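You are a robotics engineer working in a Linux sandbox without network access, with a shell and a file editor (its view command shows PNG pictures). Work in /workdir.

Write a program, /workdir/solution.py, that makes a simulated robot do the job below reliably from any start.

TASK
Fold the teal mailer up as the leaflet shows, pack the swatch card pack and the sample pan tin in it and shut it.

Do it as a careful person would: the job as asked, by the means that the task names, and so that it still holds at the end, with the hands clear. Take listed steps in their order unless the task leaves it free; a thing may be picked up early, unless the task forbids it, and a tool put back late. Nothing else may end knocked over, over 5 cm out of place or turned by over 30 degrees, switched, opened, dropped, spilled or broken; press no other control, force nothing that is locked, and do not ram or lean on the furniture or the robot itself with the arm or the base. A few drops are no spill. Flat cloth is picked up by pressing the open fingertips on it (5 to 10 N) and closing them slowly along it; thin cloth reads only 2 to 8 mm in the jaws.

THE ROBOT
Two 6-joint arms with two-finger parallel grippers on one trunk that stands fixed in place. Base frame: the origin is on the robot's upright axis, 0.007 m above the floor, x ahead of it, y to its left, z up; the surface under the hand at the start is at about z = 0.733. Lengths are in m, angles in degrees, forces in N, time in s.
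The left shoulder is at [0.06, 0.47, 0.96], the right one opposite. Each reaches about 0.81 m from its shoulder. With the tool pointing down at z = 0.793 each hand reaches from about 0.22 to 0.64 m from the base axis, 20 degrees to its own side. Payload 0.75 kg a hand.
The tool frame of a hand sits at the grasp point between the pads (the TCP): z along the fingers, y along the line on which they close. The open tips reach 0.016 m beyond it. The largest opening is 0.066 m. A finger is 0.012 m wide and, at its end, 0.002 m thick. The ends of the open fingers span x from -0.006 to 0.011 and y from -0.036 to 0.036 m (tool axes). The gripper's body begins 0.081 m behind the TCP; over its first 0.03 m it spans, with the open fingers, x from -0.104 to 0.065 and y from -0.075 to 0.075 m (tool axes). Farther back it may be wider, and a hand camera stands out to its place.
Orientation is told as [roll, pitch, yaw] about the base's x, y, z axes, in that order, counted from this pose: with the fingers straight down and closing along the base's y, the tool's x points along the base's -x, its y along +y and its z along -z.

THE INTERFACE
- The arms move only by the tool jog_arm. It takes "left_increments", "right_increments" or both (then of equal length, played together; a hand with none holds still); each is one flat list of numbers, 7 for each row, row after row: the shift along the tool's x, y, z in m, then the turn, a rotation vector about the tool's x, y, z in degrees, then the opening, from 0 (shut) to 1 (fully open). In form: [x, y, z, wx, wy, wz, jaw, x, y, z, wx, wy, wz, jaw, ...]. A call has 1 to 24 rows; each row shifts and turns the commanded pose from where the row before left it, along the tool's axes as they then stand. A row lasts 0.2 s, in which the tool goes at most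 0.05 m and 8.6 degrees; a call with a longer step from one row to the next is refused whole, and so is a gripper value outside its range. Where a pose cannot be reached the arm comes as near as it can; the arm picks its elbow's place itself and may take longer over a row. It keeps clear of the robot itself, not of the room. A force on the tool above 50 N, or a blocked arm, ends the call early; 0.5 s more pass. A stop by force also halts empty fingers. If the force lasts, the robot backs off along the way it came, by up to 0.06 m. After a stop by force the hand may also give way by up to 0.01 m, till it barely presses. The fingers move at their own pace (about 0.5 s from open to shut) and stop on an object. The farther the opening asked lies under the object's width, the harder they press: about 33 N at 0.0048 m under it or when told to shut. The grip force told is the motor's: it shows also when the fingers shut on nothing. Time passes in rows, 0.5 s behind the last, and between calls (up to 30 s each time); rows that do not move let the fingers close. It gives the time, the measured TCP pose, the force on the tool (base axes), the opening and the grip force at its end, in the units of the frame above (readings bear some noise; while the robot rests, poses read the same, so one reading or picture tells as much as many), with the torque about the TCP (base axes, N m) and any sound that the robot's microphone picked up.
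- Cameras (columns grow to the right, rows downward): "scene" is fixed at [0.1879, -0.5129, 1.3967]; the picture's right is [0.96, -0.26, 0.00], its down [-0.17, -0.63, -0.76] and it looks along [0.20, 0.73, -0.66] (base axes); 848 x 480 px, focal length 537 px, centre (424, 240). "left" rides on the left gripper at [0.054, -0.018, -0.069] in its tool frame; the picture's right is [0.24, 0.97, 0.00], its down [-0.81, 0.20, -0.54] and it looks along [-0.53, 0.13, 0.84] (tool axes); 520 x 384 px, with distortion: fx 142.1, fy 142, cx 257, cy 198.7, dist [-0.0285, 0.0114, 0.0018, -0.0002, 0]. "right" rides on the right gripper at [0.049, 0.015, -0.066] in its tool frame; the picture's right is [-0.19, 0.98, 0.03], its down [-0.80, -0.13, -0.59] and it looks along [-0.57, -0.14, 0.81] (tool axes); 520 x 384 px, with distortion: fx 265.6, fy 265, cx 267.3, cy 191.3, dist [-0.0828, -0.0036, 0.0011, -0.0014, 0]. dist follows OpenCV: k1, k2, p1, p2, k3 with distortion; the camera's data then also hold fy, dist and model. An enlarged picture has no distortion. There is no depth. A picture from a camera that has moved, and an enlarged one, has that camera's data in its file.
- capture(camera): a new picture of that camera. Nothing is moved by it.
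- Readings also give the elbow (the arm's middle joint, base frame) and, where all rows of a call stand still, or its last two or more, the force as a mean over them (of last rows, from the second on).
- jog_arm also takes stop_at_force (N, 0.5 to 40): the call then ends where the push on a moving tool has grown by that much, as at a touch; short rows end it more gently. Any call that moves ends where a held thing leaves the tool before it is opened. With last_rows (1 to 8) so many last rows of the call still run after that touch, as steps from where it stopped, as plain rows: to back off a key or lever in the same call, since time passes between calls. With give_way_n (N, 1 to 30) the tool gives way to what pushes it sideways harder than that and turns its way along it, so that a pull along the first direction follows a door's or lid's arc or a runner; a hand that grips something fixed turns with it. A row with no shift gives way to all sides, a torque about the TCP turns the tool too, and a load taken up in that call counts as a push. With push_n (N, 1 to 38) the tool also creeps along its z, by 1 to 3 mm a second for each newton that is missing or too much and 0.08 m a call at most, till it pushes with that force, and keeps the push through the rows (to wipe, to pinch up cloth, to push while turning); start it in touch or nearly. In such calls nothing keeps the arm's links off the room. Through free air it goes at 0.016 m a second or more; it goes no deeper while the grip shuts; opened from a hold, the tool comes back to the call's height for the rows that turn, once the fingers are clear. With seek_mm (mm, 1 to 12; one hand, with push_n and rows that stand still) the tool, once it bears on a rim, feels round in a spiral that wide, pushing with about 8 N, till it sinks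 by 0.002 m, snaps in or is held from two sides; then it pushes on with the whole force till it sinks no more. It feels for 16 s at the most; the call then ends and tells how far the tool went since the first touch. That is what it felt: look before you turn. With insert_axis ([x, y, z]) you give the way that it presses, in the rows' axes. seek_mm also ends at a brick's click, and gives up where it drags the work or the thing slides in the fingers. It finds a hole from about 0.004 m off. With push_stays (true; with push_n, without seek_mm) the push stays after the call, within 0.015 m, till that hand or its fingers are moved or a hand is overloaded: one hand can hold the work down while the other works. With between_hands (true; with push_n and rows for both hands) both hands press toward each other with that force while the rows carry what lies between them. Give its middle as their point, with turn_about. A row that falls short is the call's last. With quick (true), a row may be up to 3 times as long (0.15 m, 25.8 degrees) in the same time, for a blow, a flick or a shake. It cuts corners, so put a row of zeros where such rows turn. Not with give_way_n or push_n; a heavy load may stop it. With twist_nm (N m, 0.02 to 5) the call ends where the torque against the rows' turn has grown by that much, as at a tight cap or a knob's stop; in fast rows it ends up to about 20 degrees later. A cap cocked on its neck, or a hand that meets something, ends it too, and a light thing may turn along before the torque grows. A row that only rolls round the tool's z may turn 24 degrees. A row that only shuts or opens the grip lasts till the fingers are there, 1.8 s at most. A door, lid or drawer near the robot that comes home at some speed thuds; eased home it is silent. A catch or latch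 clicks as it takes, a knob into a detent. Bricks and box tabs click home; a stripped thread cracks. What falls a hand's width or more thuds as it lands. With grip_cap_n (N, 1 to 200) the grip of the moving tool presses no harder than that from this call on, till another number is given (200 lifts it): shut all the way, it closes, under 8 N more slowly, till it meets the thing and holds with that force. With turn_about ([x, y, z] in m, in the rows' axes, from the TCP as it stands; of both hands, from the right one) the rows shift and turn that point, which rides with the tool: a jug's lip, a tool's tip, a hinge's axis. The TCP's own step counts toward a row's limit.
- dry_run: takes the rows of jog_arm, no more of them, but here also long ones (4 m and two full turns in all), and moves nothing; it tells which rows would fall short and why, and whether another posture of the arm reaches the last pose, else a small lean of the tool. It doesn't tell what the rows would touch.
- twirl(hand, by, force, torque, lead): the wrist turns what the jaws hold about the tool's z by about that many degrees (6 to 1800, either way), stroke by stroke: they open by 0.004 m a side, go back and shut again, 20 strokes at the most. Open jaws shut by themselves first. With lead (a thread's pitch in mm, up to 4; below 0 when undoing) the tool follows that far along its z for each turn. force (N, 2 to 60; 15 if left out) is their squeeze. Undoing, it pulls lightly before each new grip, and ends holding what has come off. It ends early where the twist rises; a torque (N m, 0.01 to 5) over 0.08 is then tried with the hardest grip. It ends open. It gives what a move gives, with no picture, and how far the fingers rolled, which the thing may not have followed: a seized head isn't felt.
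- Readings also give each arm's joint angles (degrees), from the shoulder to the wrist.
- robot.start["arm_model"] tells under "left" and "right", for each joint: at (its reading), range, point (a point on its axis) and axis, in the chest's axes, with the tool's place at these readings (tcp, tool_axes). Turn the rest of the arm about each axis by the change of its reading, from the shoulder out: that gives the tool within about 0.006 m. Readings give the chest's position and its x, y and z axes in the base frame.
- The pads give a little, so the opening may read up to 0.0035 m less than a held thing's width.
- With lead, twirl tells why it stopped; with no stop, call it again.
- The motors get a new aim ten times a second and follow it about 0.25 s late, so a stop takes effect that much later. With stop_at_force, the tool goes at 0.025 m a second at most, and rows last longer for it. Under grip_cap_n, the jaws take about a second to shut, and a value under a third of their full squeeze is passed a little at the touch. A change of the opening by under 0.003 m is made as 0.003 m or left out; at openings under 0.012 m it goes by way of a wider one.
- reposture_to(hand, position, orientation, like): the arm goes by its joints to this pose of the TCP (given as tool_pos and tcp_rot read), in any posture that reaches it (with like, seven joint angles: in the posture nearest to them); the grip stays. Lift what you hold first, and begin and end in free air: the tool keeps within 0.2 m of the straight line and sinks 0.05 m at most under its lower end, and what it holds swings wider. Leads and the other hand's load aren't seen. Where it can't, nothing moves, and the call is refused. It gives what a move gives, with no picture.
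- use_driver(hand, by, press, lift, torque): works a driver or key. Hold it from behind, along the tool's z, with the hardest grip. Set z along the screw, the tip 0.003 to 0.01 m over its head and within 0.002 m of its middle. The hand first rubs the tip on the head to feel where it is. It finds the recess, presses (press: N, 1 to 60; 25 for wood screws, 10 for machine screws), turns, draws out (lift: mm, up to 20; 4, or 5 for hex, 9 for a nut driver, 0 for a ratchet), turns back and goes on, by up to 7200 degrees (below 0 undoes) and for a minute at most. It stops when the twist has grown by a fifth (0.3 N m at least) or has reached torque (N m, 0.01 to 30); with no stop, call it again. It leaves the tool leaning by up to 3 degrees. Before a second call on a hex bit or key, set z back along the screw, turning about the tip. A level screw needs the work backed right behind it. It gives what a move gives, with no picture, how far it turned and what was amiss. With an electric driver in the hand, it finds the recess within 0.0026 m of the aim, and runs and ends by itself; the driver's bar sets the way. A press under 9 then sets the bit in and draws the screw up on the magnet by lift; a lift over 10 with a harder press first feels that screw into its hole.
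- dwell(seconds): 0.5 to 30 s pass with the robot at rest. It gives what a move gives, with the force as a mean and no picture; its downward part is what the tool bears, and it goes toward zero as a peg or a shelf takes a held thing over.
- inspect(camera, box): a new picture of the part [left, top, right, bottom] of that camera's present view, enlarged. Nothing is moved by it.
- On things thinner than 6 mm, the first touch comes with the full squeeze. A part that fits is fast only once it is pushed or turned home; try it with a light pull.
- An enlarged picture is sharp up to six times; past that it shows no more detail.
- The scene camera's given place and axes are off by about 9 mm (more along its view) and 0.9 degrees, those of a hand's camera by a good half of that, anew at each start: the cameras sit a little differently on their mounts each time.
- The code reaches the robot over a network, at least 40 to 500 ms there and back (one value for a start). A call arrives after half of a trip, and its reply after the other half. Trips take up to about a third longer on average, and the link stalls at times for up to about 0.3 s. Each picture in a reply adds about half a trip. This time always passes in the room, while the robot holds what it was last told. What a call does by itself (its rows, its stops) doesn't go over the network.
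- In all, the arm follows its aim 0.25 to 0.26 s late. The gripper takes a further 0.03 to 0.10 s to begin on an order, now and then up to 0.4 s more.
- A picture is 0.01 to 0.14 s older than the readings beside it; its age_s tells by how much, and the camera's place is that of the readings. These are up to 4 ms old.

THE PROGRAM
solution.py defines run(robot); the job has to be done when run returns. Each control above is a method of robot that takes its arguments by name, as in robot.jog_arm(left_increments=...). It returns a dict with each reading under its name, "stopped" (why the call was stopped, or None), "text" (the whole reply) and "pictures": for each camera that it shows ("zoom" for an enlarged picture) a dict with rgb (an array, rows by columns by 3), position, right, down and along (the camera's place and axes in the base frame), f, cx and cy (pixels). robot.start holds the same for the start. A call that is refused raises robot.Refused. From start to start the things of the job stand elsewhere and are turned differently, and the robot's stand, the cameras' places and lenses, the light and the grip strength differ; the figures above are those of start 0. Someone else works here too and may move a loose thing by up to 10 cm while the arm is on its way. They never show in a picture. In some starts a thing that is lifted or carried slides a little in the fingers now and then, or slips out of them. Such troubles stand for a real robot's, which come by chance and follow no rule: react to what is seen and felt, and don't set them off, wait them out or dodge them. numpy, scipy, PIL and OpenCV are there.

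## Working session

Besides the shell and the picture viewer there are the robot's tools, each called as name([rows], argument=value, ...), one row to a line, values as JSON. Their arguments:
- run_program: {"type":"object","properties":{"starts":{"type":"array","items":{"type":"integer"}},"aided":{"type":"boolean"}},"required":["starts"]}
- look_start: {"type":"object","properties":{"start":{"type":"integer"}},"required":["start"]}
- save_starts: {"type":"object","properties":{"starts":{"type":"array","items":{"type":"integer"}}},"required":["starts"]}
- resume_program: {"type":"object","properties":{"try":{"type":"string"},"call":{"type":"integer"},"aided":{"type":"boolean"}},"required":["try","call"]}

Start 0 reads:
t: 0.0
left_tool_pos: [0.3839, 0.3835, 1.0091]
left_tcp_rot: [0.3, 0.5, -0.1]
left_force: [0.0, -0.4, 0.5]
left_moment: [0.06, 0.0, 0.01]
left_gripper_width: 0.066
left_grip_force: 0.0
left_joint angles: [15.0, -3.3, 0.0, 103.6, -0.1, 80.3, 14.9]
left_elbow: [0.1009, 0.459, 1.2629]
right_tool_pos: [0.2896, -0.021, 1.0456]
right_tcp_rot: [-0.8, 0.4, 0.1]
right_force: [0.6, -0.2, -0.3]
right_moment: [-0.01, -0.03, -0.01]
right_gripper_width: 0.066
right_grip_force: 0.0
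right_joint angles: [62.9, 33.4, 0.0, 43.5, 0.1, 104.0, 62.8]
right_elbow: [0.1579, -0.279, 1.1778]
chest position: [0.0, 0.0, 0.9601]
chest axes: [[1.0, 0.0004, 0.0], [-0.0004, 1.0, 0.0], [0.0, 0.0, 1.0]]
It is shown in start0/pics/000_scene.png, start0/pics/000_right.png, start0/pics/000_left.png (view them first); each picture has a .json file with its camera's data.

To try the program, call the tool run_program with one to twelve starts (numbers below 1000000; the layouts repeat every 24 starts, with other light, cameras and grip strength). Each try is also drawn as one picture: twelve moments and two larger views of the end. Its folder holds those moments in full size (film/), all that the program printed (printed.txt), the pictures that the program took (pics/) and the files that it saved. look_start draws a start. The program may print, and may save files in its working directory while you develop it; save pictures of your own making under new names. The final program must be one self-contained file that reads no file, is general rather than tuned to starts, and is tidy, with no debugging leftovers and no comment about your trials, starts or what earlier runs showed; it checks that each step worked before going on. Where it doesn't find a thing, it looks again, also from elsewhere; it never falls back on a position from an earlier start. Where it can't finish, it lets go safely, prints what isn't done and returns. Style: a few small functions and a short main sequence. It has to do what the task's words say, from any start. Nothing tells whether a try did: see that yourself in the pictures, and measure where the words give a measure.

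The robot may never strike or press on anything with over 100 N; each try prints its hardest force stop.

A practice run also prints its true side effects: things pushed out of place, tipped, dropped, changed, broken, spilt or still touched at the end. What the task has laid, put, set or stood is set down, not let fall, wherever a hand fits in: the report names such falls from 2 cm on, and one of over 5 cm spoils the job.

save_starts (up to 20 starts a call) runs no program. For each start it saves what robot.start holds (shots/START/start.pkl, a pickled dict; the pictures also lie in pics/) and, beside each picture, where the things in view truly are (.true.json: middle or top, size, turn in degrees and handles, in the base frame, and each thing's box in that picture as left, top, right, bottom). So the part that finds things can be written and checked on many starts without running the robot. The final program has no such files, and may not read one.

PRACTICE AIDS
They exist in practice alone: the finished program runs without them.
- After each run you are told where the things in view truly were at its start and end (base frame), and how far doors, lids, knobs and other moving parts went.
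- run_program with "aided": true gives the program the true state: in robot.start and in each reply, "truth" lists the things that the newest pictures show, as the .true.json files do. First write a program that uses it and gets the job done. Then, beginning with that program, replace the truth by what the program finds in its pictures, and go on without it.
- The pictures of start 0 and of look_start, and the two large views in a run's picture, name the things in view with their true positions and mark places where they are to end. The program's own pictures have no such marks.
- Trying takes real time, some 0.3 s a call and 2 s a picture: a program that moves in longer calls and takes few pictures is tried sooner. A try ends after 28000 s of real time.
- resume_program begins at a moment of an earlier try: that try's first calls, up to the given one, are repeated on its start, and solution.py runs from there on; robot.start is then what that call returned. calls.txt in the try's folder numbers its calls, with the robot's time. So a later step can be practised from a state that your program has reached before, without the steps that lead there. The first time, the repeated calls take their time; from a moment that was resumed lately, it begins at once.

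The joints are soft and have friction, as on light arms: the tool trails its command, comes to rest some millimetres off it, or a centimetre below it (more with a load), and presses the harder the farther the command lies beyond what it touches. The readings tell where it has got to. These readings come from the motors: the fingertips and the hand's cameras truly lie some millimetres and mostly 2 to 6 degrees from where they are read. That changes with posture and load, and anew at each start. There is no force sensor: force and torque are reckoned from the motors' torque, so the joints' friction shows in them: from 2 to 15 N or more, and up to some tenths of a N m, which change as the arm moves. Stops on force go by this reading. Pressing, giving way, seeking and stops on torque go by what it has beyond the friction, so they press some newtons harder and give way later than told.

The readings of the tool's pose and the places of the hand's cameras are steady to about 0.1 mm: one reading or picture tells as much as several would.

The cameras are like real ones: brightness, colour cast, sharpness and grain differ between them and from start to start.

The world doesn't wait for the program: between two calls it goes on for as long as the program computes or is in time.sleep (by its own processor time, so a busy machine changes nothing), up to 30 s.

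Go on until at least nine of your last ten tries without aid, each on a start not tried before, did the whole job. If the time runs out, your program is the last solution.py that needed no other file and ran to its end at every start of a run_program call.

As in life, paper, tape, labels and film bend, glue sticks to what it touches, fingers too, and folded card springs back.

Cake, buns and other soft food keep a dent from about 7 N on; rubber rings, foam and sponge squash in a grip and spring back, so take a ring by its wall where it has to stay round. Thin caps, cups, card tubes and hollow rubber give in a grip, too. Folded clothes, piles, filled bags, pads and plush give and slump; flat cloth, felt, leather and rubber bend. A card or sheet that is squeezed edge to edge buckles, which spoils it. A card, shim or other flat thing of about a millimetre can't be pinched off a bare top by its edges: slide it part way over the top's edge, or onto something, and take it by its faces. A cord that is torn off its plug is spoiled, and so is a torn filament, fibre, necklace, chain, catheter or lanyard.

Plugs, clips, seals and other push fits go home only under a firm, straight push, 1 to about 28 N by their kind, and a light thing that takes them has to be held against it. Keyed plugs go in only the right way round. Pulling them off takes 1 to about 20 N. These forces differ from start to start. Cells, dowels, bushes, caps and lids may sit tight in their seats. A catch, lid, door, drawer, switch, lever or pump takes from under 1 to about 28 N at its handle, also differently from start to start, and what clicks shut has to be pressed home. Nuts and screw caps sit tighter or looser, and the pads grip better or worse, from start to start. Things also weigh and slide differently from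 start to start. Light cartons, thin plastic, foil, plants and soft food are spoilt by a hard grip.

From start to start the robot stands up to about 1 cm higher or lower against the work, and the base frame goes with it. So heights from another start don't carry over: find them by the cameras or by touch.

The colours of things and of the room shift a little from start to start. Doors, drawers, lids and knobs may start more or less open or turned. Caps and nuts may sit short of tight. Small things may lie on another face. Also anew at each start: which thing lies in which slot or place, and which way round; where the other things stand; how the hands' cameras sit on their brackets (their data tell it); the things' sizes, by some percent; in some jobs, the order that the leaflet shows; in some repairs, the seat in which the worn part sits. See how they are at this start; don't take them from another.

```bash
cd /workdir && ls -laR . | head -50 && cat start0/pics/*.json; nproc; free -g
```

```text
.:
total 16
drwxr-xr-x  4 agent agent 4096 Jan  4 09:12 .
drwxr-xr-x 22 root  root  4096 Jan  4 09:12 ..
drwxr-xr-x  2 agent agent 4096 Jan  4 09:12 pics
drwxr-xr-x  3 agent agent 4096 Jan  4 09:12 start0

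./pics:
total 8
drwxr-xr-x 2 agent agent 4096 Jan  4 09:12 .
drwxr-xr-x 4 agent agent 4096 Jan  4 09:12 ..

./start0:
total 12
drwxr-xr-x 3 agent agent 4096 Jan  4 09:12 .
drwxr-xr-x 4 agent agent 4096 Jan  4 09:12 ..
drwxr-xr-x 2 agent agent 4096 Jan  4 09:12 pics

./start0/pics:
total 1204
drwxr-xr-x 2 agent agent   4096 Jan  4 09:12 .
drwxr-xr-x 3 agent agent   4096 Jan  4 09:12 ..
-rw-r--r-- 1 agent agent    277 Jan  1  1970 000_left.json
-rw-r--r-- 1 agent agent 256596 Jan  1  1970 000_left.png
-rw-r--r-- 1 agent agent    279 Jan  1  1970 000_right.json
-rw-r--r-- 1 agent agent 269742 Jan  1  1970 000_right.png
-rw-r--r-- 1 agent agent    197 Jan  1  1970 000_scene.json
-rw-r--r-- 1 agent agent 683354 Jan  1  1970 000_scene.png
{"position": [0.3297, 0.3654, 1.0793], "right": [-0.2416, 0.9704, 0.0081], "down": [0.8195, 0.1995, 0.5372], "along": [0.5196, 0.1364, -0.8434], "f": 142.1, "cx": 257.0, "cy": 198.7, "fy": 142.0, "dist": [-0.0285, 0.0114, 0.0018, -0.0002, 0], "model": "radial", "age_s": 0.032}{"position": [0.24, -0.0052, 1.1113], "right": [0.1876, 0.9811, -0.0478], "down": [0.8012, -0.1247, 0.5851], "along": [0.5681, -0.1481, -0.8095], "f": 265.6, "cx": 267.3, "cy": 191.3, "fy": 265.0, "dist": [-0.0828, -0.0036, 0.0011, -0.0014, 0], "model": "radial", "age_s": 0.043}{"position": [0.1879, -0.5129, 1.3967], "right": [0.9645, -0.264, 0.0], "down": [-0.173, -0.6321, -0.7553], "along": [0.1994, 0.7285, -0.6554], "f": 537.1, "cx": 424.0, "cy": 240.0, "age_s": 0.088}2
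               total        used        free      shared  buff/cache   available
Mem:               3           0           3           0           0           3
Swap:              0           0           0
```

View /workdir/start0/pics/000_scene.png

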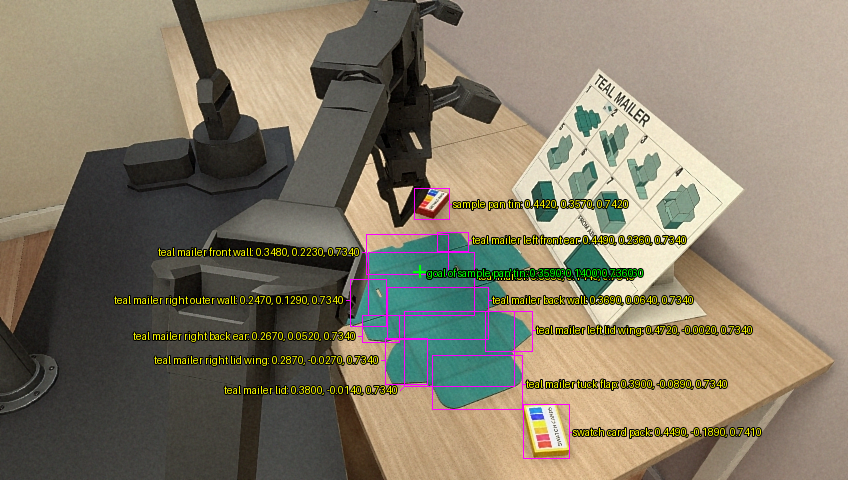

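View /workdir/start0/pics/000_right.png

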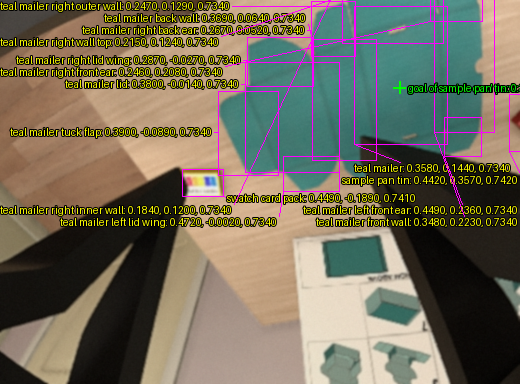

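View /workdir/start0/pics/000_left.png

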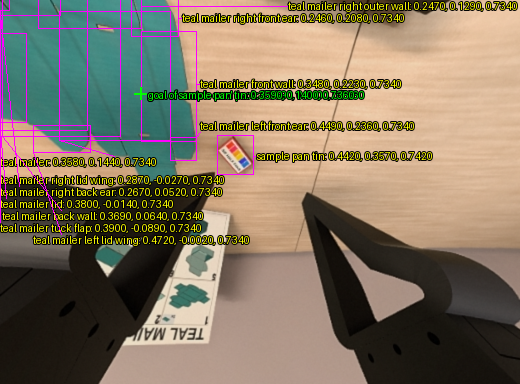

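save_starts(starts=[0,1,2,3,4,5,6,7,8,9,10,11])

```text
shots/0: start.pkl, pics/000_scene.true.json, pics/000_right.true.json, pics/000_left.true.json
shots/1: start.pkl, pics/000_scene.true.json, pics/000_right.true.json, pics/000_left.true.json
shots/2: start.pkl, pics/000_scene.true.json, pics/000_right.true.json, pics/000_left.true.json
shots/3: start.pkl, pics/000_scene.true.json, pics/000_right.true.json, pics/000_left.true.json
shots/4: start.pkl, pics/000_scene.true.json, pics/000_right.true.json, pics/000_left.true.json
shots/5: start.pkl, pics/000_scene.true.json, pics/000_right.true.json, pics/000_left.true.json
shots/6: start.pkl, pics/000_scene.true.json, pics/000_right.true.json, pics/000_left.true.json
shots/7: start.pkl, pics/000_scene.true.json, pics/000_right.true.json, pics/000_left.true.json
shots/8: start.pkl, pics/000_scene.true.json, pics/000_right.true.json, pics/000_left.true.json
shots/9: start.pkl, pics/000_scene.true.json, pics/000_right.true.json, pics/000_left.true.json
shots/10: start.pkl, pics/000_scene.true.json, pics/000_right.true.json, pics/000_left.true.json
shots/11: start.pkl, pics/000_scene.true.json, pics/000_right.true.json, pics/000_left.true.json
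```

```bash
cd /workdir && ls -R shots/0 && cat shots/0/pics/000_scene.true.json && python3 -c "
import pickle
s=pickle.load(open('shots/0/start.pkl','rb'))
for k,v in s.items():
    if k=='pictures':
        for c,p in v.items(): print(c,{a:(b if a!='rgb' else b.shape) for a,b in p.items()})
    else: print(k,':',v)
"; pip list 2>/dev/null
```

```text
shots/0:
pics
start.pkl

shots/0/pics:
000_left.json
000_left.png
000_left.true.json
000_right.json
000_right.png
000_right.true.json
000_scene.json
000_scene.png
000_scene.true.json
{"time_s": 0.0, "things": [{"name": "teal mailer", "centre": [0.358, 0.144, 0.734], "size": [0.166, 0.103, 0.003], "yaw": -172.0, "tilt": 0, "foot_top_z": [0.733, 0.736], "box": [368, 252, 474, 315]}, {"name": "swatch card pack", "centre": [0.449, -0.189, 0.741], "size": [0.07, 0.047, 0.016], "yaw": 79.0, "tilt": 0, "foot_top_z": [0.733, 0.749], "box": [523, 404, 569, 458]}, {"name": "teal mailer inside", "top": [0.359, 0.14, 0.736], "size": [0.122, 0.076], "yaw": -172.0}, {"name": "sample pan tin", "centre": [0.442, 0.357, 0.742], "size": [0.076, 0.048, 0.019], "yaw": 47.0, "tilt": 0, "foot_top_z": [0.733, 0.752], "box": [414, 188, 449, 219]}, {"name": "teal mailer right lid wing", "centre": [0.287, -0.027, 0.734], "handles": [[0.269, -0.04, 0.734]], "moves": "turns", "axis": [-0.13, 0.99, 0.0], "pivot": [0.308, -0.022, 0.734], "now": 0.0, "shut_open": [90.0, 0.0], "box": [385, 338, 427, 384]}, {"name": "teal mailer left front ear", "centre": [0.449, 0.236, 0.734], "handles": [[0.467, 0.234, 0.734]], "moves": "turns", "axis": [0.13, -0.99, 0.0], "pivot": [0.427, 0.235, 0.734], "now": -0.0, "shut_open": [90.0, 0.0], "box": [437, 232, 468, 251]}, {"name": "teal mailer right back ear", "centre": [0.267, 0.052, 0.734], "handles": [[0.25, 0.053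, 0.734]], "moves": "turns", "axis": [-0.13, 0.99, 0.0], "pivot": [0.29, 0.052, 0.734], "now": 0.0, "shut_open": [90.0, 0.0], "box": [362, 315, 399, 342]}, {"name": "teal mailer front wall", "centre": [0.348, 0.223, 0.734], "moves": "turns", "axis": [0.99, 0.13, 0.0], "pivot": [0.351, 0.195, 0.734], "now": 0.0, "shut_open": [90.0, 0.0], "box": [366, 234, 448, 274]}, {"name": "teal mailer lid", "centre": [0.38, -0.014, 0.734], "moves": "turns", "axis": [-0.99, -0.13, 0.0], "pivot": [0.373, 0.035, 0.734], "now": -0.0, "shut_open": [90.0, 0.0], "box": [404, 311, 514, 386]}, {"name": "teal mailer back wall", "centre": [0.369, 0.064, 0.734], "moves": "turns", "axis": [-0.99, -0.13, 0.0], "pivot": [0.365, 0.093, 0.734], "now": -0.0, "shut_open": [90.0, 0.0], "box": [387, 287, 488, 339]}, {"name": "teal mailer tuck flap", "centre": [0.39, -0.089, 0.734], "handles": [[0.392, -0.106, 0.734]], "moves": "turns", "axis": [-0.99, -0.13, 0.0], "pivot": [0.386, -0.064, 0.734], "now": -0.0, "shut_open": [90.0, 0.0], "box": [432, 355, 522, 409]}, {"name": "teal mailer right outer wall", "centre": [0.247, 0.129, 0.734], "moves": "turns", "axis": [-0.13, 0.99, 0.0], "pivot": [0.276, 0.133, 0.734], "now": -0.0, "shut_open": [90.0, 0.0], "box": [350, 279, 386, 326]}, {"name": "teal mailer right wall top", "centre": [0.215, 0.124, 0.734], "moves": "turns", "axis": [-0.13, 0.99, 0.0], "pivot": [0.218, 0.125, 0.734], "now": -0.0, "shut_open": [90.0, 0.0]}, {"name": "teal mailer right front ear", "centre": [0.246, 0.208, 0.734], "handles": [[0.23, 0.202, 0.734]], "moves": "turns", "axis": [-0.13, 0.99, 0.0], "pivot": [0.268, 0.214, 0.734], "now": -0.0, "shut_open": [90.0, 0.0]}, {"name": "teal mailer right inner wall", "centre": [0.184, 0.12, 0.734], "handles": [[0.163, 0.117, 0.734]], "moves":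 "turns", "axis": [-0.13, 0.99, 0.0], "pivot": [0.212, 0.124, 0.734], "now": -0.0, "shut_open": [90.0, 0.0]}, {"name": "teal mailer left lid wing", "centre": [0.472, -0.002, 0.734], "handles": [[0.493, -0.01, 0.734]], "moves": "turns", "axis": [0.13, -0.99, 0.0], "pivot": [0.451, -0.003, 0.734], "now": 0.0, "shut_open": [90.0, 0.0], "box": [485, 311, 532, 351]}]}stopped : None
text : t: 0.0
left_tool_pos: [0.3839, 0.3835, 1.0091]
left_tcp_rot: [0.3, 0.5, -0.1]
left_force: [0.0, -0.4, 0.5]
left_moment: [0.06, 0.0, 0.01]
left_gripper_width: 0.066
left_grip_force: 0.0
left_joint angles: [15.0, -3.3, 0.0, 103.6, -0.1, 80.3, 14.9]
left_elbow: [0.1009, 0.459, 1.2629]
right_tool_pos: [0.2896, -0.021, 1.0456]
right_tcp_rot: [-0.8, 0.4, 0.1]
right_force: [0.6, -0.2, -0.3]
right_moment: [-0.01, -0.03, -0.01]
right_gripper_width: 0.066
right_grip_force: 0.0
right_joint angles: [62.9, 33.4, 0.0, 43.5, 0.1, 104.0, 62.8]
right_elbow: [0.1579, -0.279, 1.1778]
chest position: [0.0, 0.0, 0.9601]
chest axes: [[1.0, 0.0004, 0.0], [-0.0004, 1.0, 0.0], [0.0, 0.0, 1.0]]
t : 0.0
left_tool_pos : [0.3839, 0.3835, 1.0091]
left_tcp_rot : [0.3, 0.5, -0.1]
left_force : [0.0, -0.4, 0.5]
left_moment : [0.06, 0.0, 0.01]
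left_gripper_width : 0.066
left_grip_force : 0.0
left_joint angles : [15.0, -3.3, 0.0, 103.6, -0.1, 80.3, 14.9]
left_elbow : [0.1009, 0.459, 1.2629]
right_tool_pos : [0.2896, -0.021, 1.0456]
right_tcp_rot : [-0.8, 0.4, 0.1]
right_force : [0.6, -0.2, -0.3]
right_moment : [-0.01, -0.03, -0.01]
right_gripper_width : 0.066
right_grip_force : 0.0
right_joint angles : [62.9, 33.4, 0.0, 43.5, 0.1, 104.0, 62.8]
right_elbow : [0.1579, -0.279, 1.1778]
chest position : [0.0, 0.0, 0.9601]
chest axes : [[1.0, 0.0004, 0.0], [-0.0004, 1.0, 0.0], [0.0, 0.0, 1.0]]
scene {'position': array([ 0.1879, -0.5129,  1.3967]), 'right': array([ 0.9645, -0.264 ,  0.    ]), 'down': array([-0.173 , -0.6321, -0.7553]), 'along': array([ 0.1994,  0.7285, -0.6554]), 'f': 537.1, 'cx': 424.0, 'cy': 240.0, 'age_s': 0.088, 'rgb': (480, 848, 3)}
right {'position': array([ 0.24  , -0.0052,  1.1113]), 'right': array([ 0.1876,  0.9811, -0.0478]), 'down': array([ 0.8012, -0.1247,  0.5851]), 'along': array([ 0.5681, -0.1481, -0.8095]), 'f': 265.6, 'cx': 267.3, 'cy': 191.3, 'fy': 265.0, 'dist': array([-0.0828, -0.0036,  0.0011, -0.0014,  0.    ]), 'model': 'radial', 'age_s': 0.043, 'rgb': (384, 520, 3)}
left {'position': array([0.3297, 0.3654, 1.0793]), 'right': array([-0.2416,  0.9704,  0.0081]), 'down': array([0.8195, 0.1995, 0.5372]), 'along': array([ 0.5196,  0.1364, -0.8434]), 'f': 142.1, 'cx': 257.0, 'cy': 198.7, 'fy': 142.0, 'dist': array([-0.0285,  0.0114,  0.0018, -0.0002,  0.    ]), 'model': 'radial', 'age_s': 0.032, 'rgb': (384, 520, 3)}
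arm_model : {'left': {'at': [15.04, -3.28, 0.0, 103.63, -0.13, 80.26, 14.92], 'range': [[-175.0, 175.0], [-104.0, 70.0], [0.0, 0.0], [2.0, 178.0], [-175.0, 175.0], [-105.0, 126.0], [-175.0, 175.0]], 'point': [[0.06, 0.47, -0.0481], [0.06, 0.47, 0.0], [0.06, 0.47, 0.0], [0.1008, 0.459, 0.3029], [0.2908, 0.408, 0.267], [0.3858, 0.3824, 0.249], [0.3848, 0.3829, 0.1443]], 'axis': [[0.0, 0.0, -1.0], [0.2595, 0.9657, 0.0], [0.0, 0.0, 0.0], [0.2595, 0.9657, 0.0], [-0.95, 0.2553, 0.1796], [0.2599, 0.9656, 0.0022], [0.0096, -0.0049, 0.9999]], 'slides': [False, False, False, False, False, False, False], 'tcp': [0.384, 0.3834, 0.0493], 'tool_axes': [[-1.0, 0.0016, 0.0088], [0.0017, 1.0, 0.0048], [-0.0088, 0.0049, -1.0]]}, 'right': {'at': [62.9, 33.42, 0.0, 43.51, 0.07, 103.98, 62.8], 'range': [[-175.0, 175.0], [-104.0, 70.0], [0.0, 0.0], [2.0, 178.0], [-175.0, 175.0], [-105.0, 126.0], [-175.0, 175.0]], 'point': [[0.06, -0.47, -0.048], [0.06, -0.47, 0.0], [0.06, -0.47, 0.0], [0.1579, -0.2786, 0.2176], [0.2466, -0.1052, 0.2628], [0.291, -0.0185, 0.2854], [0.2901, -0.0199, 0.1807]], 'axis': [[0.0, 0.0, 1.0], [-0.8902, 0.4555, 0.0], [0.0, 0.0, 0.0], [-0.8902, 0.4555, 0.0], [0.4437, 0.8672, 0.2261], [-0.8904, 0.4552, 0.0013], [-0.0084, -0.0136, -0.9999]], 'slides': [False, False, False, False, False, False, False], 'tcp': [0.2894, -0.0212, 0.0857], 'tool_axes': [[-1.0, -0.0012, 0.0076], [-0.0013, 0.9999, -0.0136], [-0.0076, -0.0136, -0.9999]]}}
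```

save_starts(starts=[12,13,14,15,16,17,18,19,20,21,22,23])

```text
shots/12: start.pkl, pics/000_scene.true.json, pics/000_right.true.json, pics/000_left.true.json
shots/13: start.pkl, pics/000_scene.true.json, pics/000_right.true.json, pics/000_left.true.json
shots/14: start.pkl, pics/000_scene.true.json, pics/000_right.true.json, pics/000_left.true.json
shots/15: start.pkl, pics/000_scene.true.json, pics/000_right.true.json, pics/000_left.true.json
shots/16: start.pkl, pics/000_scene.true.json, pics/000_right.true.json, pics/000_left.true.json
shots/17: start.pkl, pics/000_scene.true.json, pics/000_right.true.json, pics/000_left.true.json
shots/18: start.pkl, pics/000_scene.true.json, pics/000_right.true.json, pics/000_left.true.json
shots/19: start.pkl, pics/000_scene.true.json, pics/000_right.true.json, pics/000_left.true.json
shots/20: start.pkl, pics/000_scene.true.json, pics/000_right.true.json, pics/000_left.true.json
shots/21: start.pkl, pics/000_scene.true.json, pics/000_right.true.json, pics/000_left.true.json
shots/22: start.pkl, pics/000_scene.true.json, pics/000_right.true.json, pics/000_left.true.json
shots/23: start.pkl, pics/000_scene.true.json, pics/000_right.true.json, pics/000_left.true.json
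```

```bash
cd /workdir && mkdir -p dev view && python3 -c "
import pickle, json, numpy as np
from PIL import Image
for k in range(2):
    W=Image.new('RGB',(848*3*2//3,480*4*2//3))
    for i in range(12):
        s=pickle.load(open(f'shots/{i+12*k}/start.pkl','rb'))
        im=Image.fromarray(s['pictures']['scene']['rgb']).resize((848*2//3,320))
        W.paste(im,((i%3)*(848*2//3),(i//3)*320))
    W.save(f'view/all{k}.png')
for i in range(24):
    T={}
    for c in ['scene','left','right']:
        for t in json.load(open(f'shots/{i}/pics/000_{c}.true.json'))['things']: T[t['name']]=t
    s=pickle.load(open(f'shots/{i}/start.pkl','rb'))
    print(i,[ (T[n]['centre'],T[n]['size'],T[n]['yaw']) if n in T else None for n in ['teal mailer','swatch card pack','sample pan tin']], [n for n in T if 'mailer' not in n and n not in ['swatch card pack','sample pan tin']], s['pictures']['scene']['position'], s['left_tool_pos'], s['right_tool_pos'])
"; python3 -c "import mujoco" ; python3 -c "import matplotlib; print('mpl')"; python3 --version; python3 -c "import cv2,scipy,numpy;print(cv2.__version__,scipy.__version__,numpy.__version__)"; which gcc g++ cc
```

```text
0 [([0.358, 0.144, 0.734], [0.166, 0.103, 0.003], -172.0), ([0.449, -0.189, 0.741], [0.07, 0.047, 0.016], 79.0), ([0.442, 0.357, 0.742], [0.076, 0.048, 0.019], 47.0)] [] [ 0.1879 -0.5129  1.3967] [0.3839, 0.3835, 1.0091] [0.2896, -0.021, 1.0456]
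1 [([0.429, -0.034, 0.733], [0.166, 0.103, 0.003], 112.0), ([0.364, -0.287, 0.74], [0.076, 0.05, 0.017], -146.0), ([0.34, 0.25, 0.741], [0.069, 0.043, 0.019], -175.0)] [] [0.4273 0.6473 1.4703] [0.3907, 0.1482, 0.9666] [0.3249, -0.1405, 1.0479]
2 [([0.408, -0.108, 0.732], [0.166, 0.103, 0.003], -176.0), ([0.268, -0.359, 0.74], [0.076, 0.051, 0.018], -142.0), ([0.622, 0.142, 0.739], [0.067, 0.042, 0.017], -36.0)] [] [ 0.1168 -0.8072  1.3128] [0.4076, 0.092, 0.9581] [0.3995, -0.3587, 1.0475]
3 [([0.466, -0.159, 0.736], [0.166, 0.103, 0.003], -10.0), ([0.287, -0.469, 0.744], [0.072, 0.048, 0.017], -18.0), ([0.455, 0.205, 0.743], [0.07, 0.044, 0.017], -174.0)] [] [ 0.1257 -0.2994  1.7484] [0.289, 0.0003, 0.9402] [0.4407, -0.407, 1.0279]
4 [([0.317, -0.022, 0.744], [0.166, 0.103, 0.003], -102.0), ([0.321, -0.299, 0.751], [0.069, 0.046, 0.016], 167.0), ([0.419, 0.239, 0.753], [0.069, 0.043, 0.019], 152.0)] [] [0.1851 0.9621 1.5507] [0.3351, 0.1155, 1.0208] [0.3832, -0.1671, 0.9835]
5 [([0.418, 0.159, 0.744], [0.166, 0.103, 0.003], -21.0), ([0.398, -0.148, 0.751], [0.077, 0.051, 0.017], -90.0), ([0.311, 0.341, 0.751], [0.071, 0.045, 0.018], 154.0)] [] [0.3576 0.8903 1.3295] [0.401, 0.334, 1.0762] [0.2898, -0.0003, 0.9794]
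6 [([0.421, 0.002, 0.74], [0.166, 0.103, 0.003], -146.0), ([0.386, -0.286, 0.747], [0.074, 0.049, 0.016], 35.0), ([0.584, 0.253, 0.748], [0.073, 0.046, 0.017], 148.0)] [] [0.2633 0.6856 1.3876] [0.3262, 0.1378, 1.0121] [0.3785, -0.1776, 0.9706]
7 [([0.362, 0.011, 0.744], [0.166, 0.103, 0.003], -96.0), ([0.258, -0.29, 0.751], [0.076, 0.05, 0.017], 25.0), ([0.347, 0.31, 0.752], [0.066, 0.041, 0.018], -67.0)] [] [-0.5065 -0.7943  2.0468] [0.3663, 0.2023, 0.9826] [0.3152, -0.1605, 1.0386]
8 [([0.336, 0.084, 0.737], [0.166, 0.103, 0.003], -64.0), ([0.517, -0.28, 0.744], [0.071, 0.047, 0.017], 97.0), ([0.352, 0.35, 0.745], [0.072, 0.045, 0.018], 108.0)] [] [0.1331 0.7141 1.3831] [0.3585, 0.216, 1.0439] [0.3475, -0.0624, 0.9646]
9 [([0.313, 0.028, 0.74], [0.166, 0.103, 0.003], -107.0), ([0.209, -0.367, 0.747], [0.071, 0.047, 0.016], 87.0), ([0.442, 0.247, 0.749], [0.068, 0.043, 0.019], -177.0)] [] [-0.1942 -0.0778  2.0603] [0.3376, 0.1089, 1.05] [0.3238, -0.144, 1.0548]
10 [([0.31, -0.201, 0.735], [0.166, 0.103, 0.003], -111.0), ([0.302, -0.486, 0.742], [0.07, 0.047, 0.017], -29.0), ([0.345, 0.137, 0.743], [0.074, 0.046, 0.018], 31.0)] [] [ 0.1077 -0.8212  1.4063] [0.2888, -0.0163, 0.9587] [0.2823, -0.3851, 1.0331]
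11 [([0.347, 0.007, 0.736], [0.166, 0.103, 0.003], -50.0), ([0.304, -0.307, 0.743], [0.072, 0.048, 0.017], 139.0), ([0.467, 0.321, 0.743], [0.073, 0.046, 0.017], 150.0)] [] [ 0.235  -0.7366  1.3859] [0.2724, 0.0994, 1.0581] [0.3277, -0.1337, 0.9885]
12 [([0.404, -0.061, 0.743], [0.166, 0.103, 0.003], -32.0), ([0.39, -0.317, 0.749], [0.077, 0.051, 0.016], 164.0), ([0.368, 0.288, 0.75], [0.071, 0.045, 0.018], -149.0)] [] [-0.1179 -0.5015  1.9042] [0.3907, 0.1484, 0.9482] [0.3618, -0.2106, 1.0413]
13 [([0.416, -0.055, 0.75], [0.166, 0.103, 0.003], 125.0), ([0.423, -0.324, 0.758], [0.072, 0.048, 0.017], 131.0), ([0.407, 0.246, 0.758], [0.067, 0.042, 0.018], 146.0)] [] [0.2507 0.6721 1.4082] [0.2767, 0.0881, 1.0619] [0.3228, -0.1456, 1.0363]
14 [([0.343, 0.018, 0.745], [0.166, 0.103, 0.003], -103.0), ([0.311, -0.278, 0.752], [0.078, 0.052, 0.016], 29.0), ([0.331, 0.344, 0.753], [0.067, 0.042, 0.018], -103.0)] [] [0.1705 0.7983 1.8544] [0.3274, 0.1361, 1.0613] [0.3368, -0.1089, 1.0003]
15 [([0.45, 0.2, 0.738], [0.166, 0.103, 0.003], 157.0), ([0.374, -0.191, 0.745], [0.071, 0.047, 0.017], 132.0), ([0.543, 0.359, 0.745], [0.07, 0.044, 0.018], 69.0)] [] [0.1017 0.9781 1.6262] [0.3769, 0.3203, 1.039] [0.354, -0.0078, 1.0069]
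16 [([0.315, 0.061, 0.736], [0.166, 0.103, 0.003], -80.0), ([0.42, -0.205, 0.742], [0.077, 0.051, 0.016], 81.0), ([0.36, 0.409, 0.744], [0.071, 0.044, 0.019], 168.0)] [] [-0.2833 -0.8105  2.0591] [0.3404, 0.2427, 1.0564] [0.3469, -0.0696, 1.0087]
17 [([0.454, -0.091, 0.738], [0.166, 0.103, 0.003], -4.0), ([0.304, -0.348, 0.745], [0.076, 0.051, 0.016], 139.0), ([0.338, 0.183, 0.745], [0.067, 0.042, 0.017], -141.0)] [] [ 0.1605 -0.7684  1.3899] [0.2801, 0.0776, 1.0658] [0.3579, -0.2166, 1.0607]
18 [([0.337, 0.093, 0.75], [0.166, 0.103, 0.003], -94.0), ([0.36, -0.195, 0.757], [0.07, 0.047, 0.017], 121.0), ([0.474, 0.309, 0.758], [0.073, 0.046, 0.019], -30.0)] [] [-0.0926 -0.8868  2.0867] [0.3876, 0.2248, 1.0098] [0.2855, -0.0477, 0.9532]
19 [([0.337, -0.177, 0.738], [0.166, 0.103, 0.003], -93.0), ([0.353, -0.456, 0.745], [0.08, 0.054, 0.017], -44.0), ([0.499, 0.104, 0.746], [0.071, 0.045, 0.019], -135.0)] [] [0.1238 0.6005 1.6924] [0.4036, 0.5785, 0.9255] [0.3991, -0.4185, 0.9857]
20 [([0.377, 0.059, 0.745], [0.166, 0.103, 0.003], -113.0), ([0.409, -0.2, 0.752], [0.07, 0.047, 0.017], -25.0), ([0.305, 0.296, 0.752], [0.068, 0.042, 0.018], -145.0)] [] [ 0.4383 -0.5685  1.5094] [0.3709, 0.1926, 1.0113] [0.3379, -0.107, 1.0396]
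21 [([0.358, -0.025, 0.736], [0.166, 0.103, 0.003], -93.0), ([0.292, -0.304, 0.743], [0.074, 0.049, 0.017], -6.0), ([0.502, 0.189, 0.744], [0.067, 0.042, 0.017], -78.0)] [] [-0.2551  1.5021  2.1568] [0.3352, 0.1154, 1.0318] [0.3728, -0.1889, 1.0084]
22 [([0.37, -0.116, 0.744], [0.166, 0.103, 0.003], -130.0), ([0.356, -0.379, 0.752], [0.072, 0.048, 0.018], -155.0), ([0.35, 0.231, 0.752], [0.071, 0.044, 0.019], 51.0)] [] [ 0.0735 -1.0267  1.5944] [0.2872, 0.0407, 1.0461] [0.3762, -0.272, 1.0387]
23 [([0.37, 0.098, 0.749], [0.166, 0.103, 0.003], -97.0), ([0.332, -0.267, 0.756], [0.078, 0.052, 0.016], 110.0), ([0.589, 0.262, 0.758], [0.068, 0.043, 0.019], -125.0)] [] [0.5335 0.6179 1.4942] [0.3168, 0.1588, 1.0612] [0.3362, -0.1086, 0.9798]
Python 3.13.15
4.12.0 1.16.1 2.3.5Traceback (most recent call last):
  File "<string>", line 1, in <module>
    import matplotlib; print('mpl')
    ^^^^^^^^^^^^^^^^^
ModuleNotFoundError: No module named 'matplotlib'
which: no gcc in (/usr/local/sbin:/usr/local/bin:/usr/sbin:/usr/bin:/sbin:/bin)
which: no g++ in (/usr/local/sbin:/usr/local/bin:/usr/sbin:/usr/bin:/sbin:/bin)
which: no cc in (/usr/local/sbin:/usr/local/bin:/usr/sbin:/usr/bin:/sbin:/bin)
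```

View /workdir/view/all0.png

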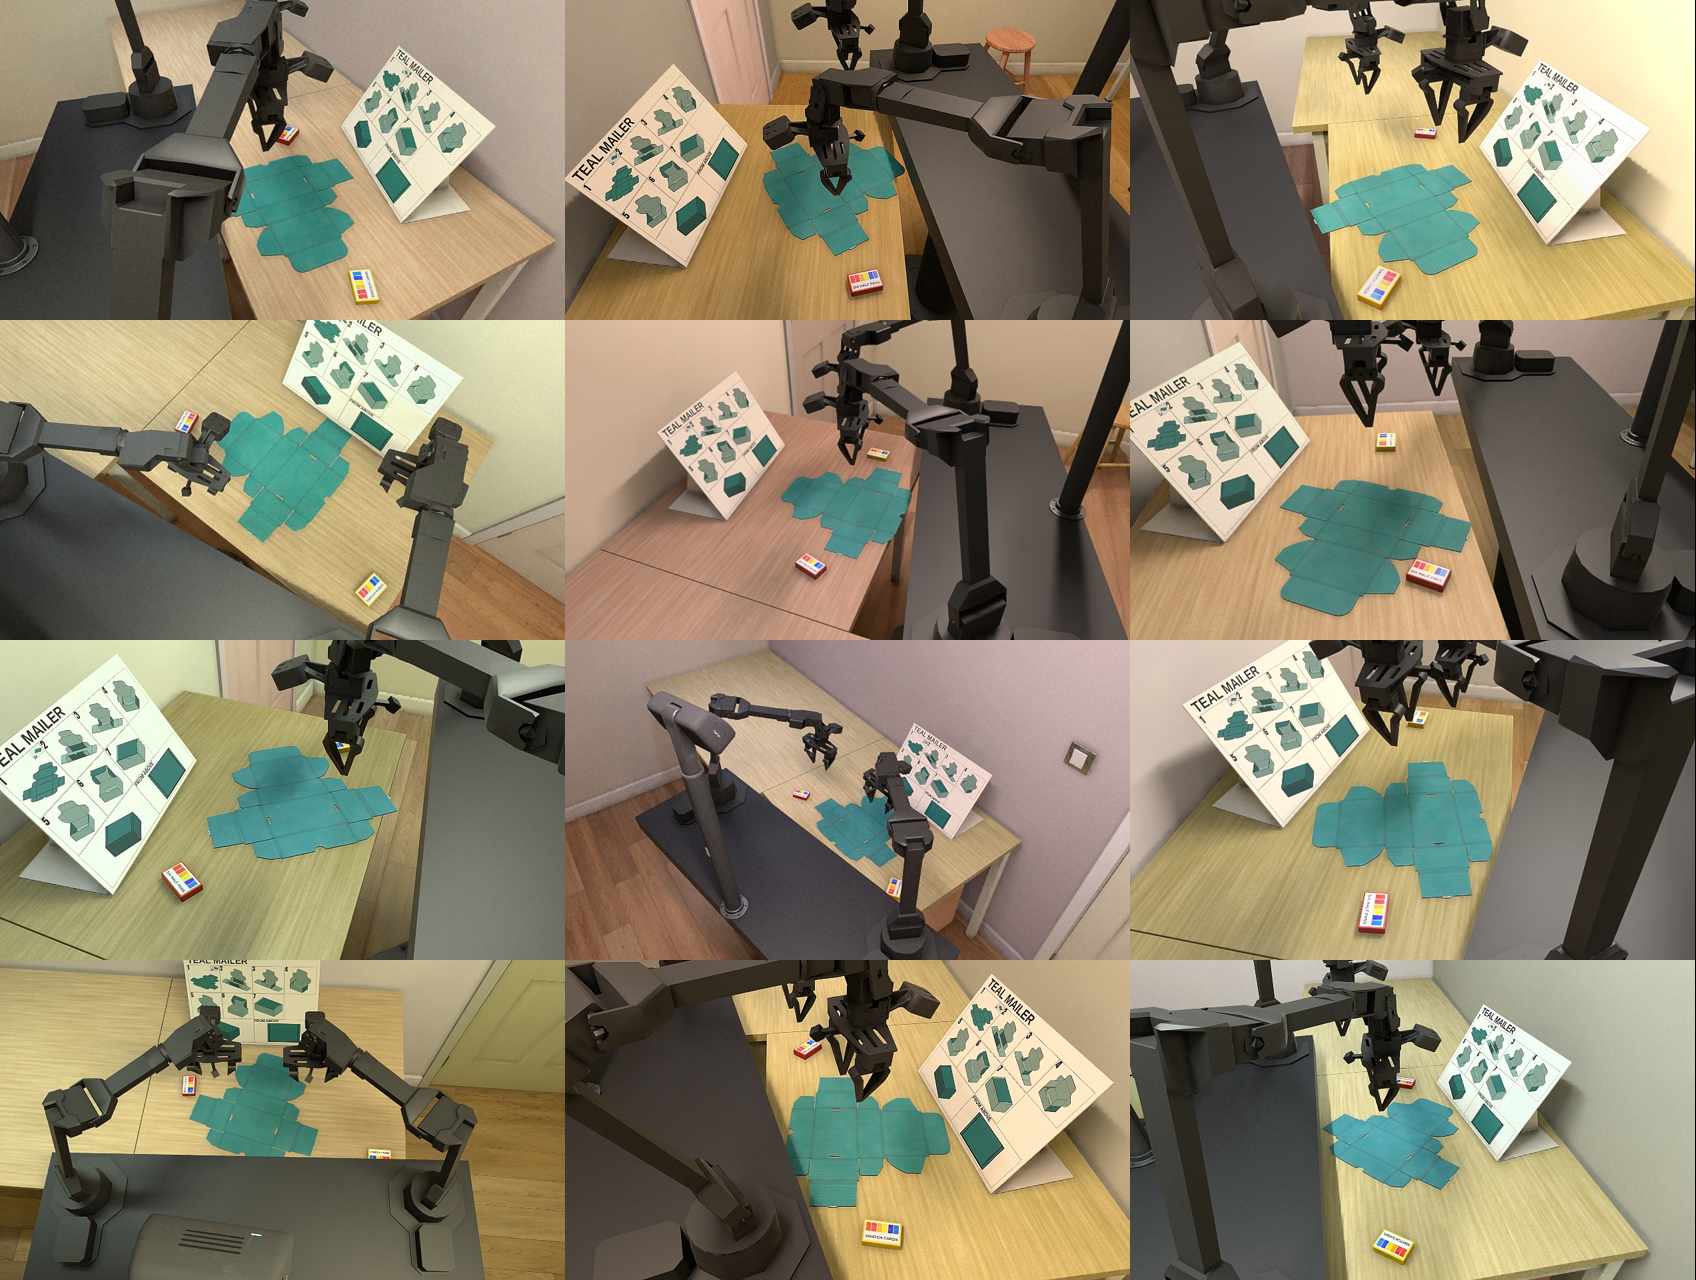

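View /workdir/view/all1.png

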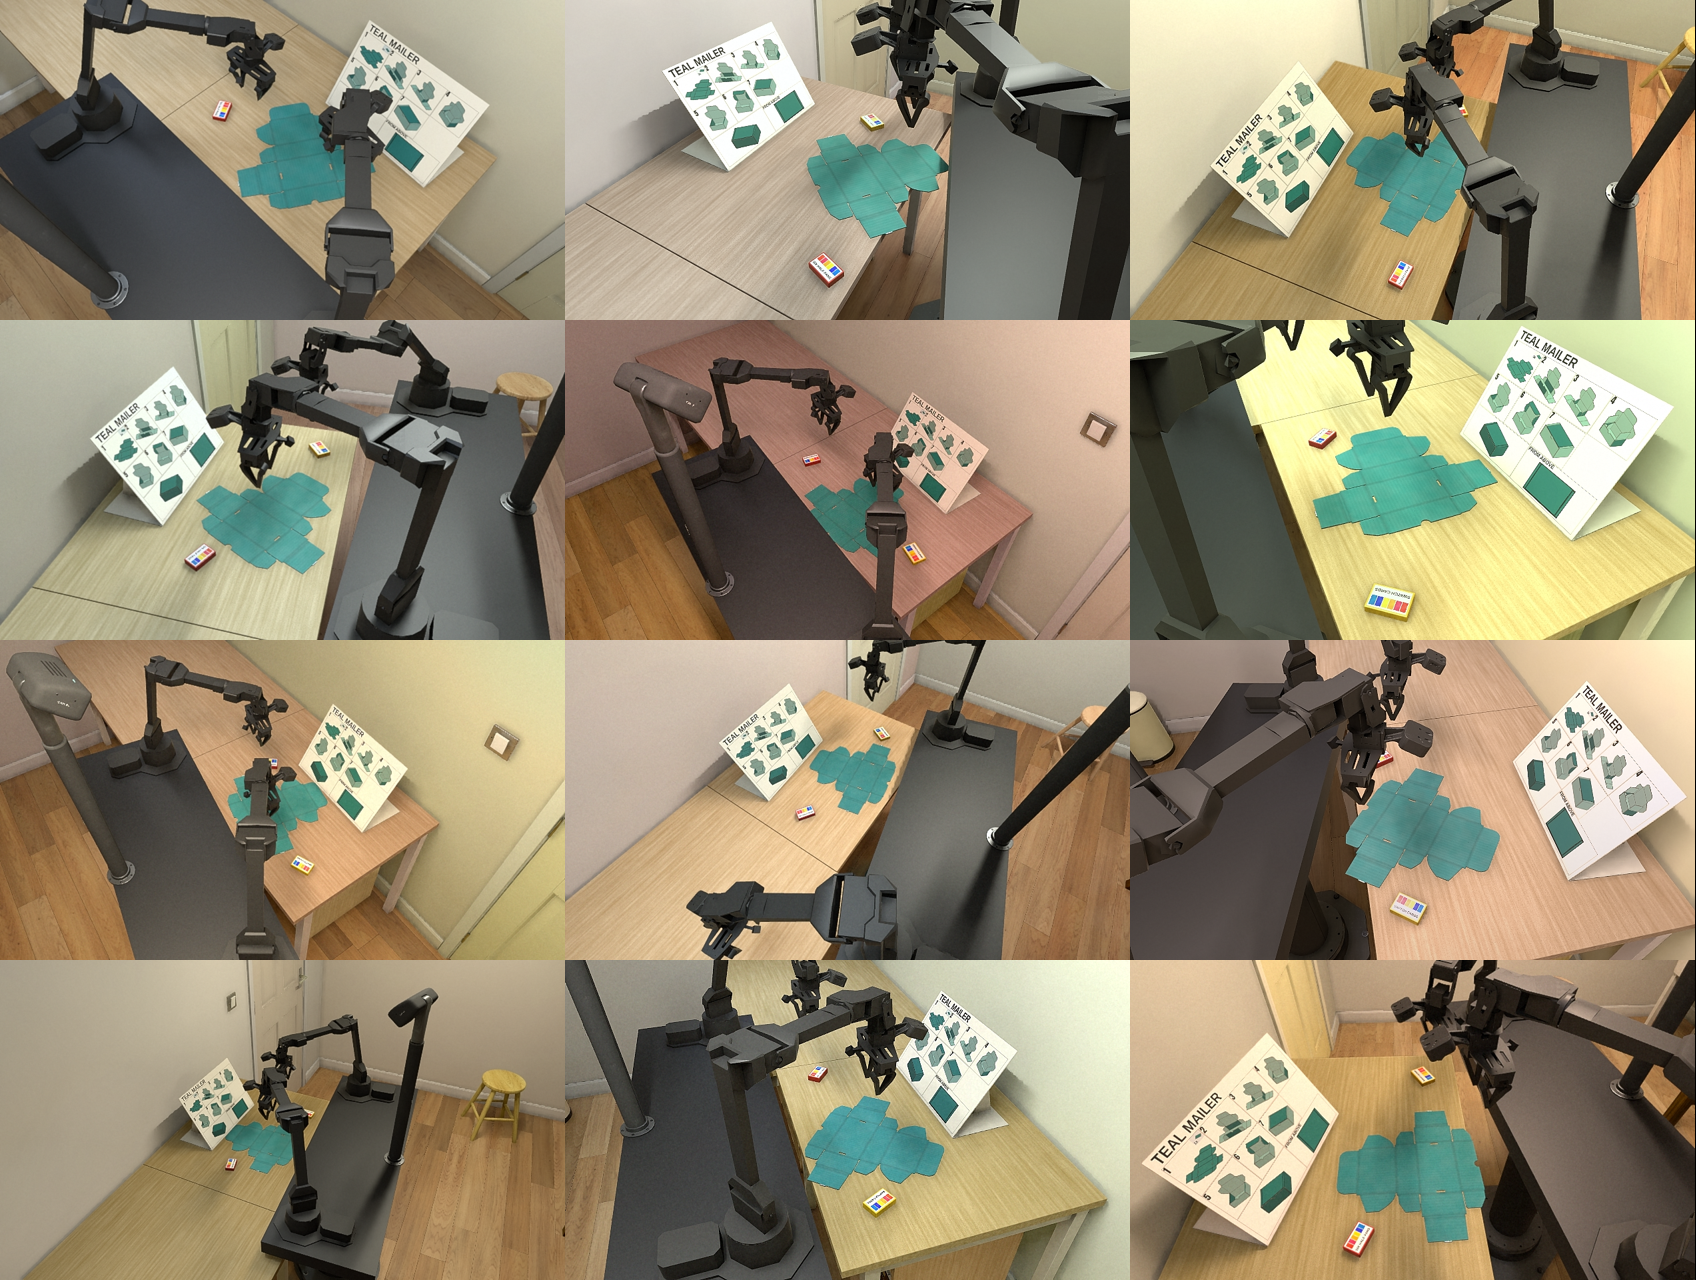

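```bash
cd /workdir && python3 -c "import mujoco; print(mujoco.__version__)"; python3 - <<'E'
import importlib.metadata as m
print(sorted((d.metadata['Name'],d.version) for d in m.distributions()))
E
cat > solution.py <<'E'
import numpy as np
def run(robot):
    r=robot.inspect(camera="scene", box=[490,0,820,330])
    print(r['text']); print({k:(v if k!='rgb' else v.shape) for k,v in r['pictures']['zoom'].items()})
    for b in ([540,30,680,150],[640,70,800,210],[500,80,640,220],[560,130,720,310],[270,150,560,330],[270,220,420,330],[400,170,560,290]):
        r=robot.inspect(camera="scene", box=b)
        print({k:(v if k!='rgb' else v.shape) for k,v in r['pictures']['zoom'].items()})
    print(r.get('truth'))
E
```

```text
3.10.0
[('PyOpenGL', '3.1.10'), ('absl-py', '2.2.2'), ('etils', '1.12.0'), ('fsspec', '2024.12.0'), ('glfw', '2.10.0'), ('importlib_resources', '6.4.4'), ('mujoco', '3.10.0'), ('numpy', '2.3.5'), ('opencv-python-headless', '4.12.0.88'), ('pillow', '12.3.0'), ('scipy', '1.16.1'), ('typing_extensions', '4.15.0'), ('zipp', '3.21.0')]
```

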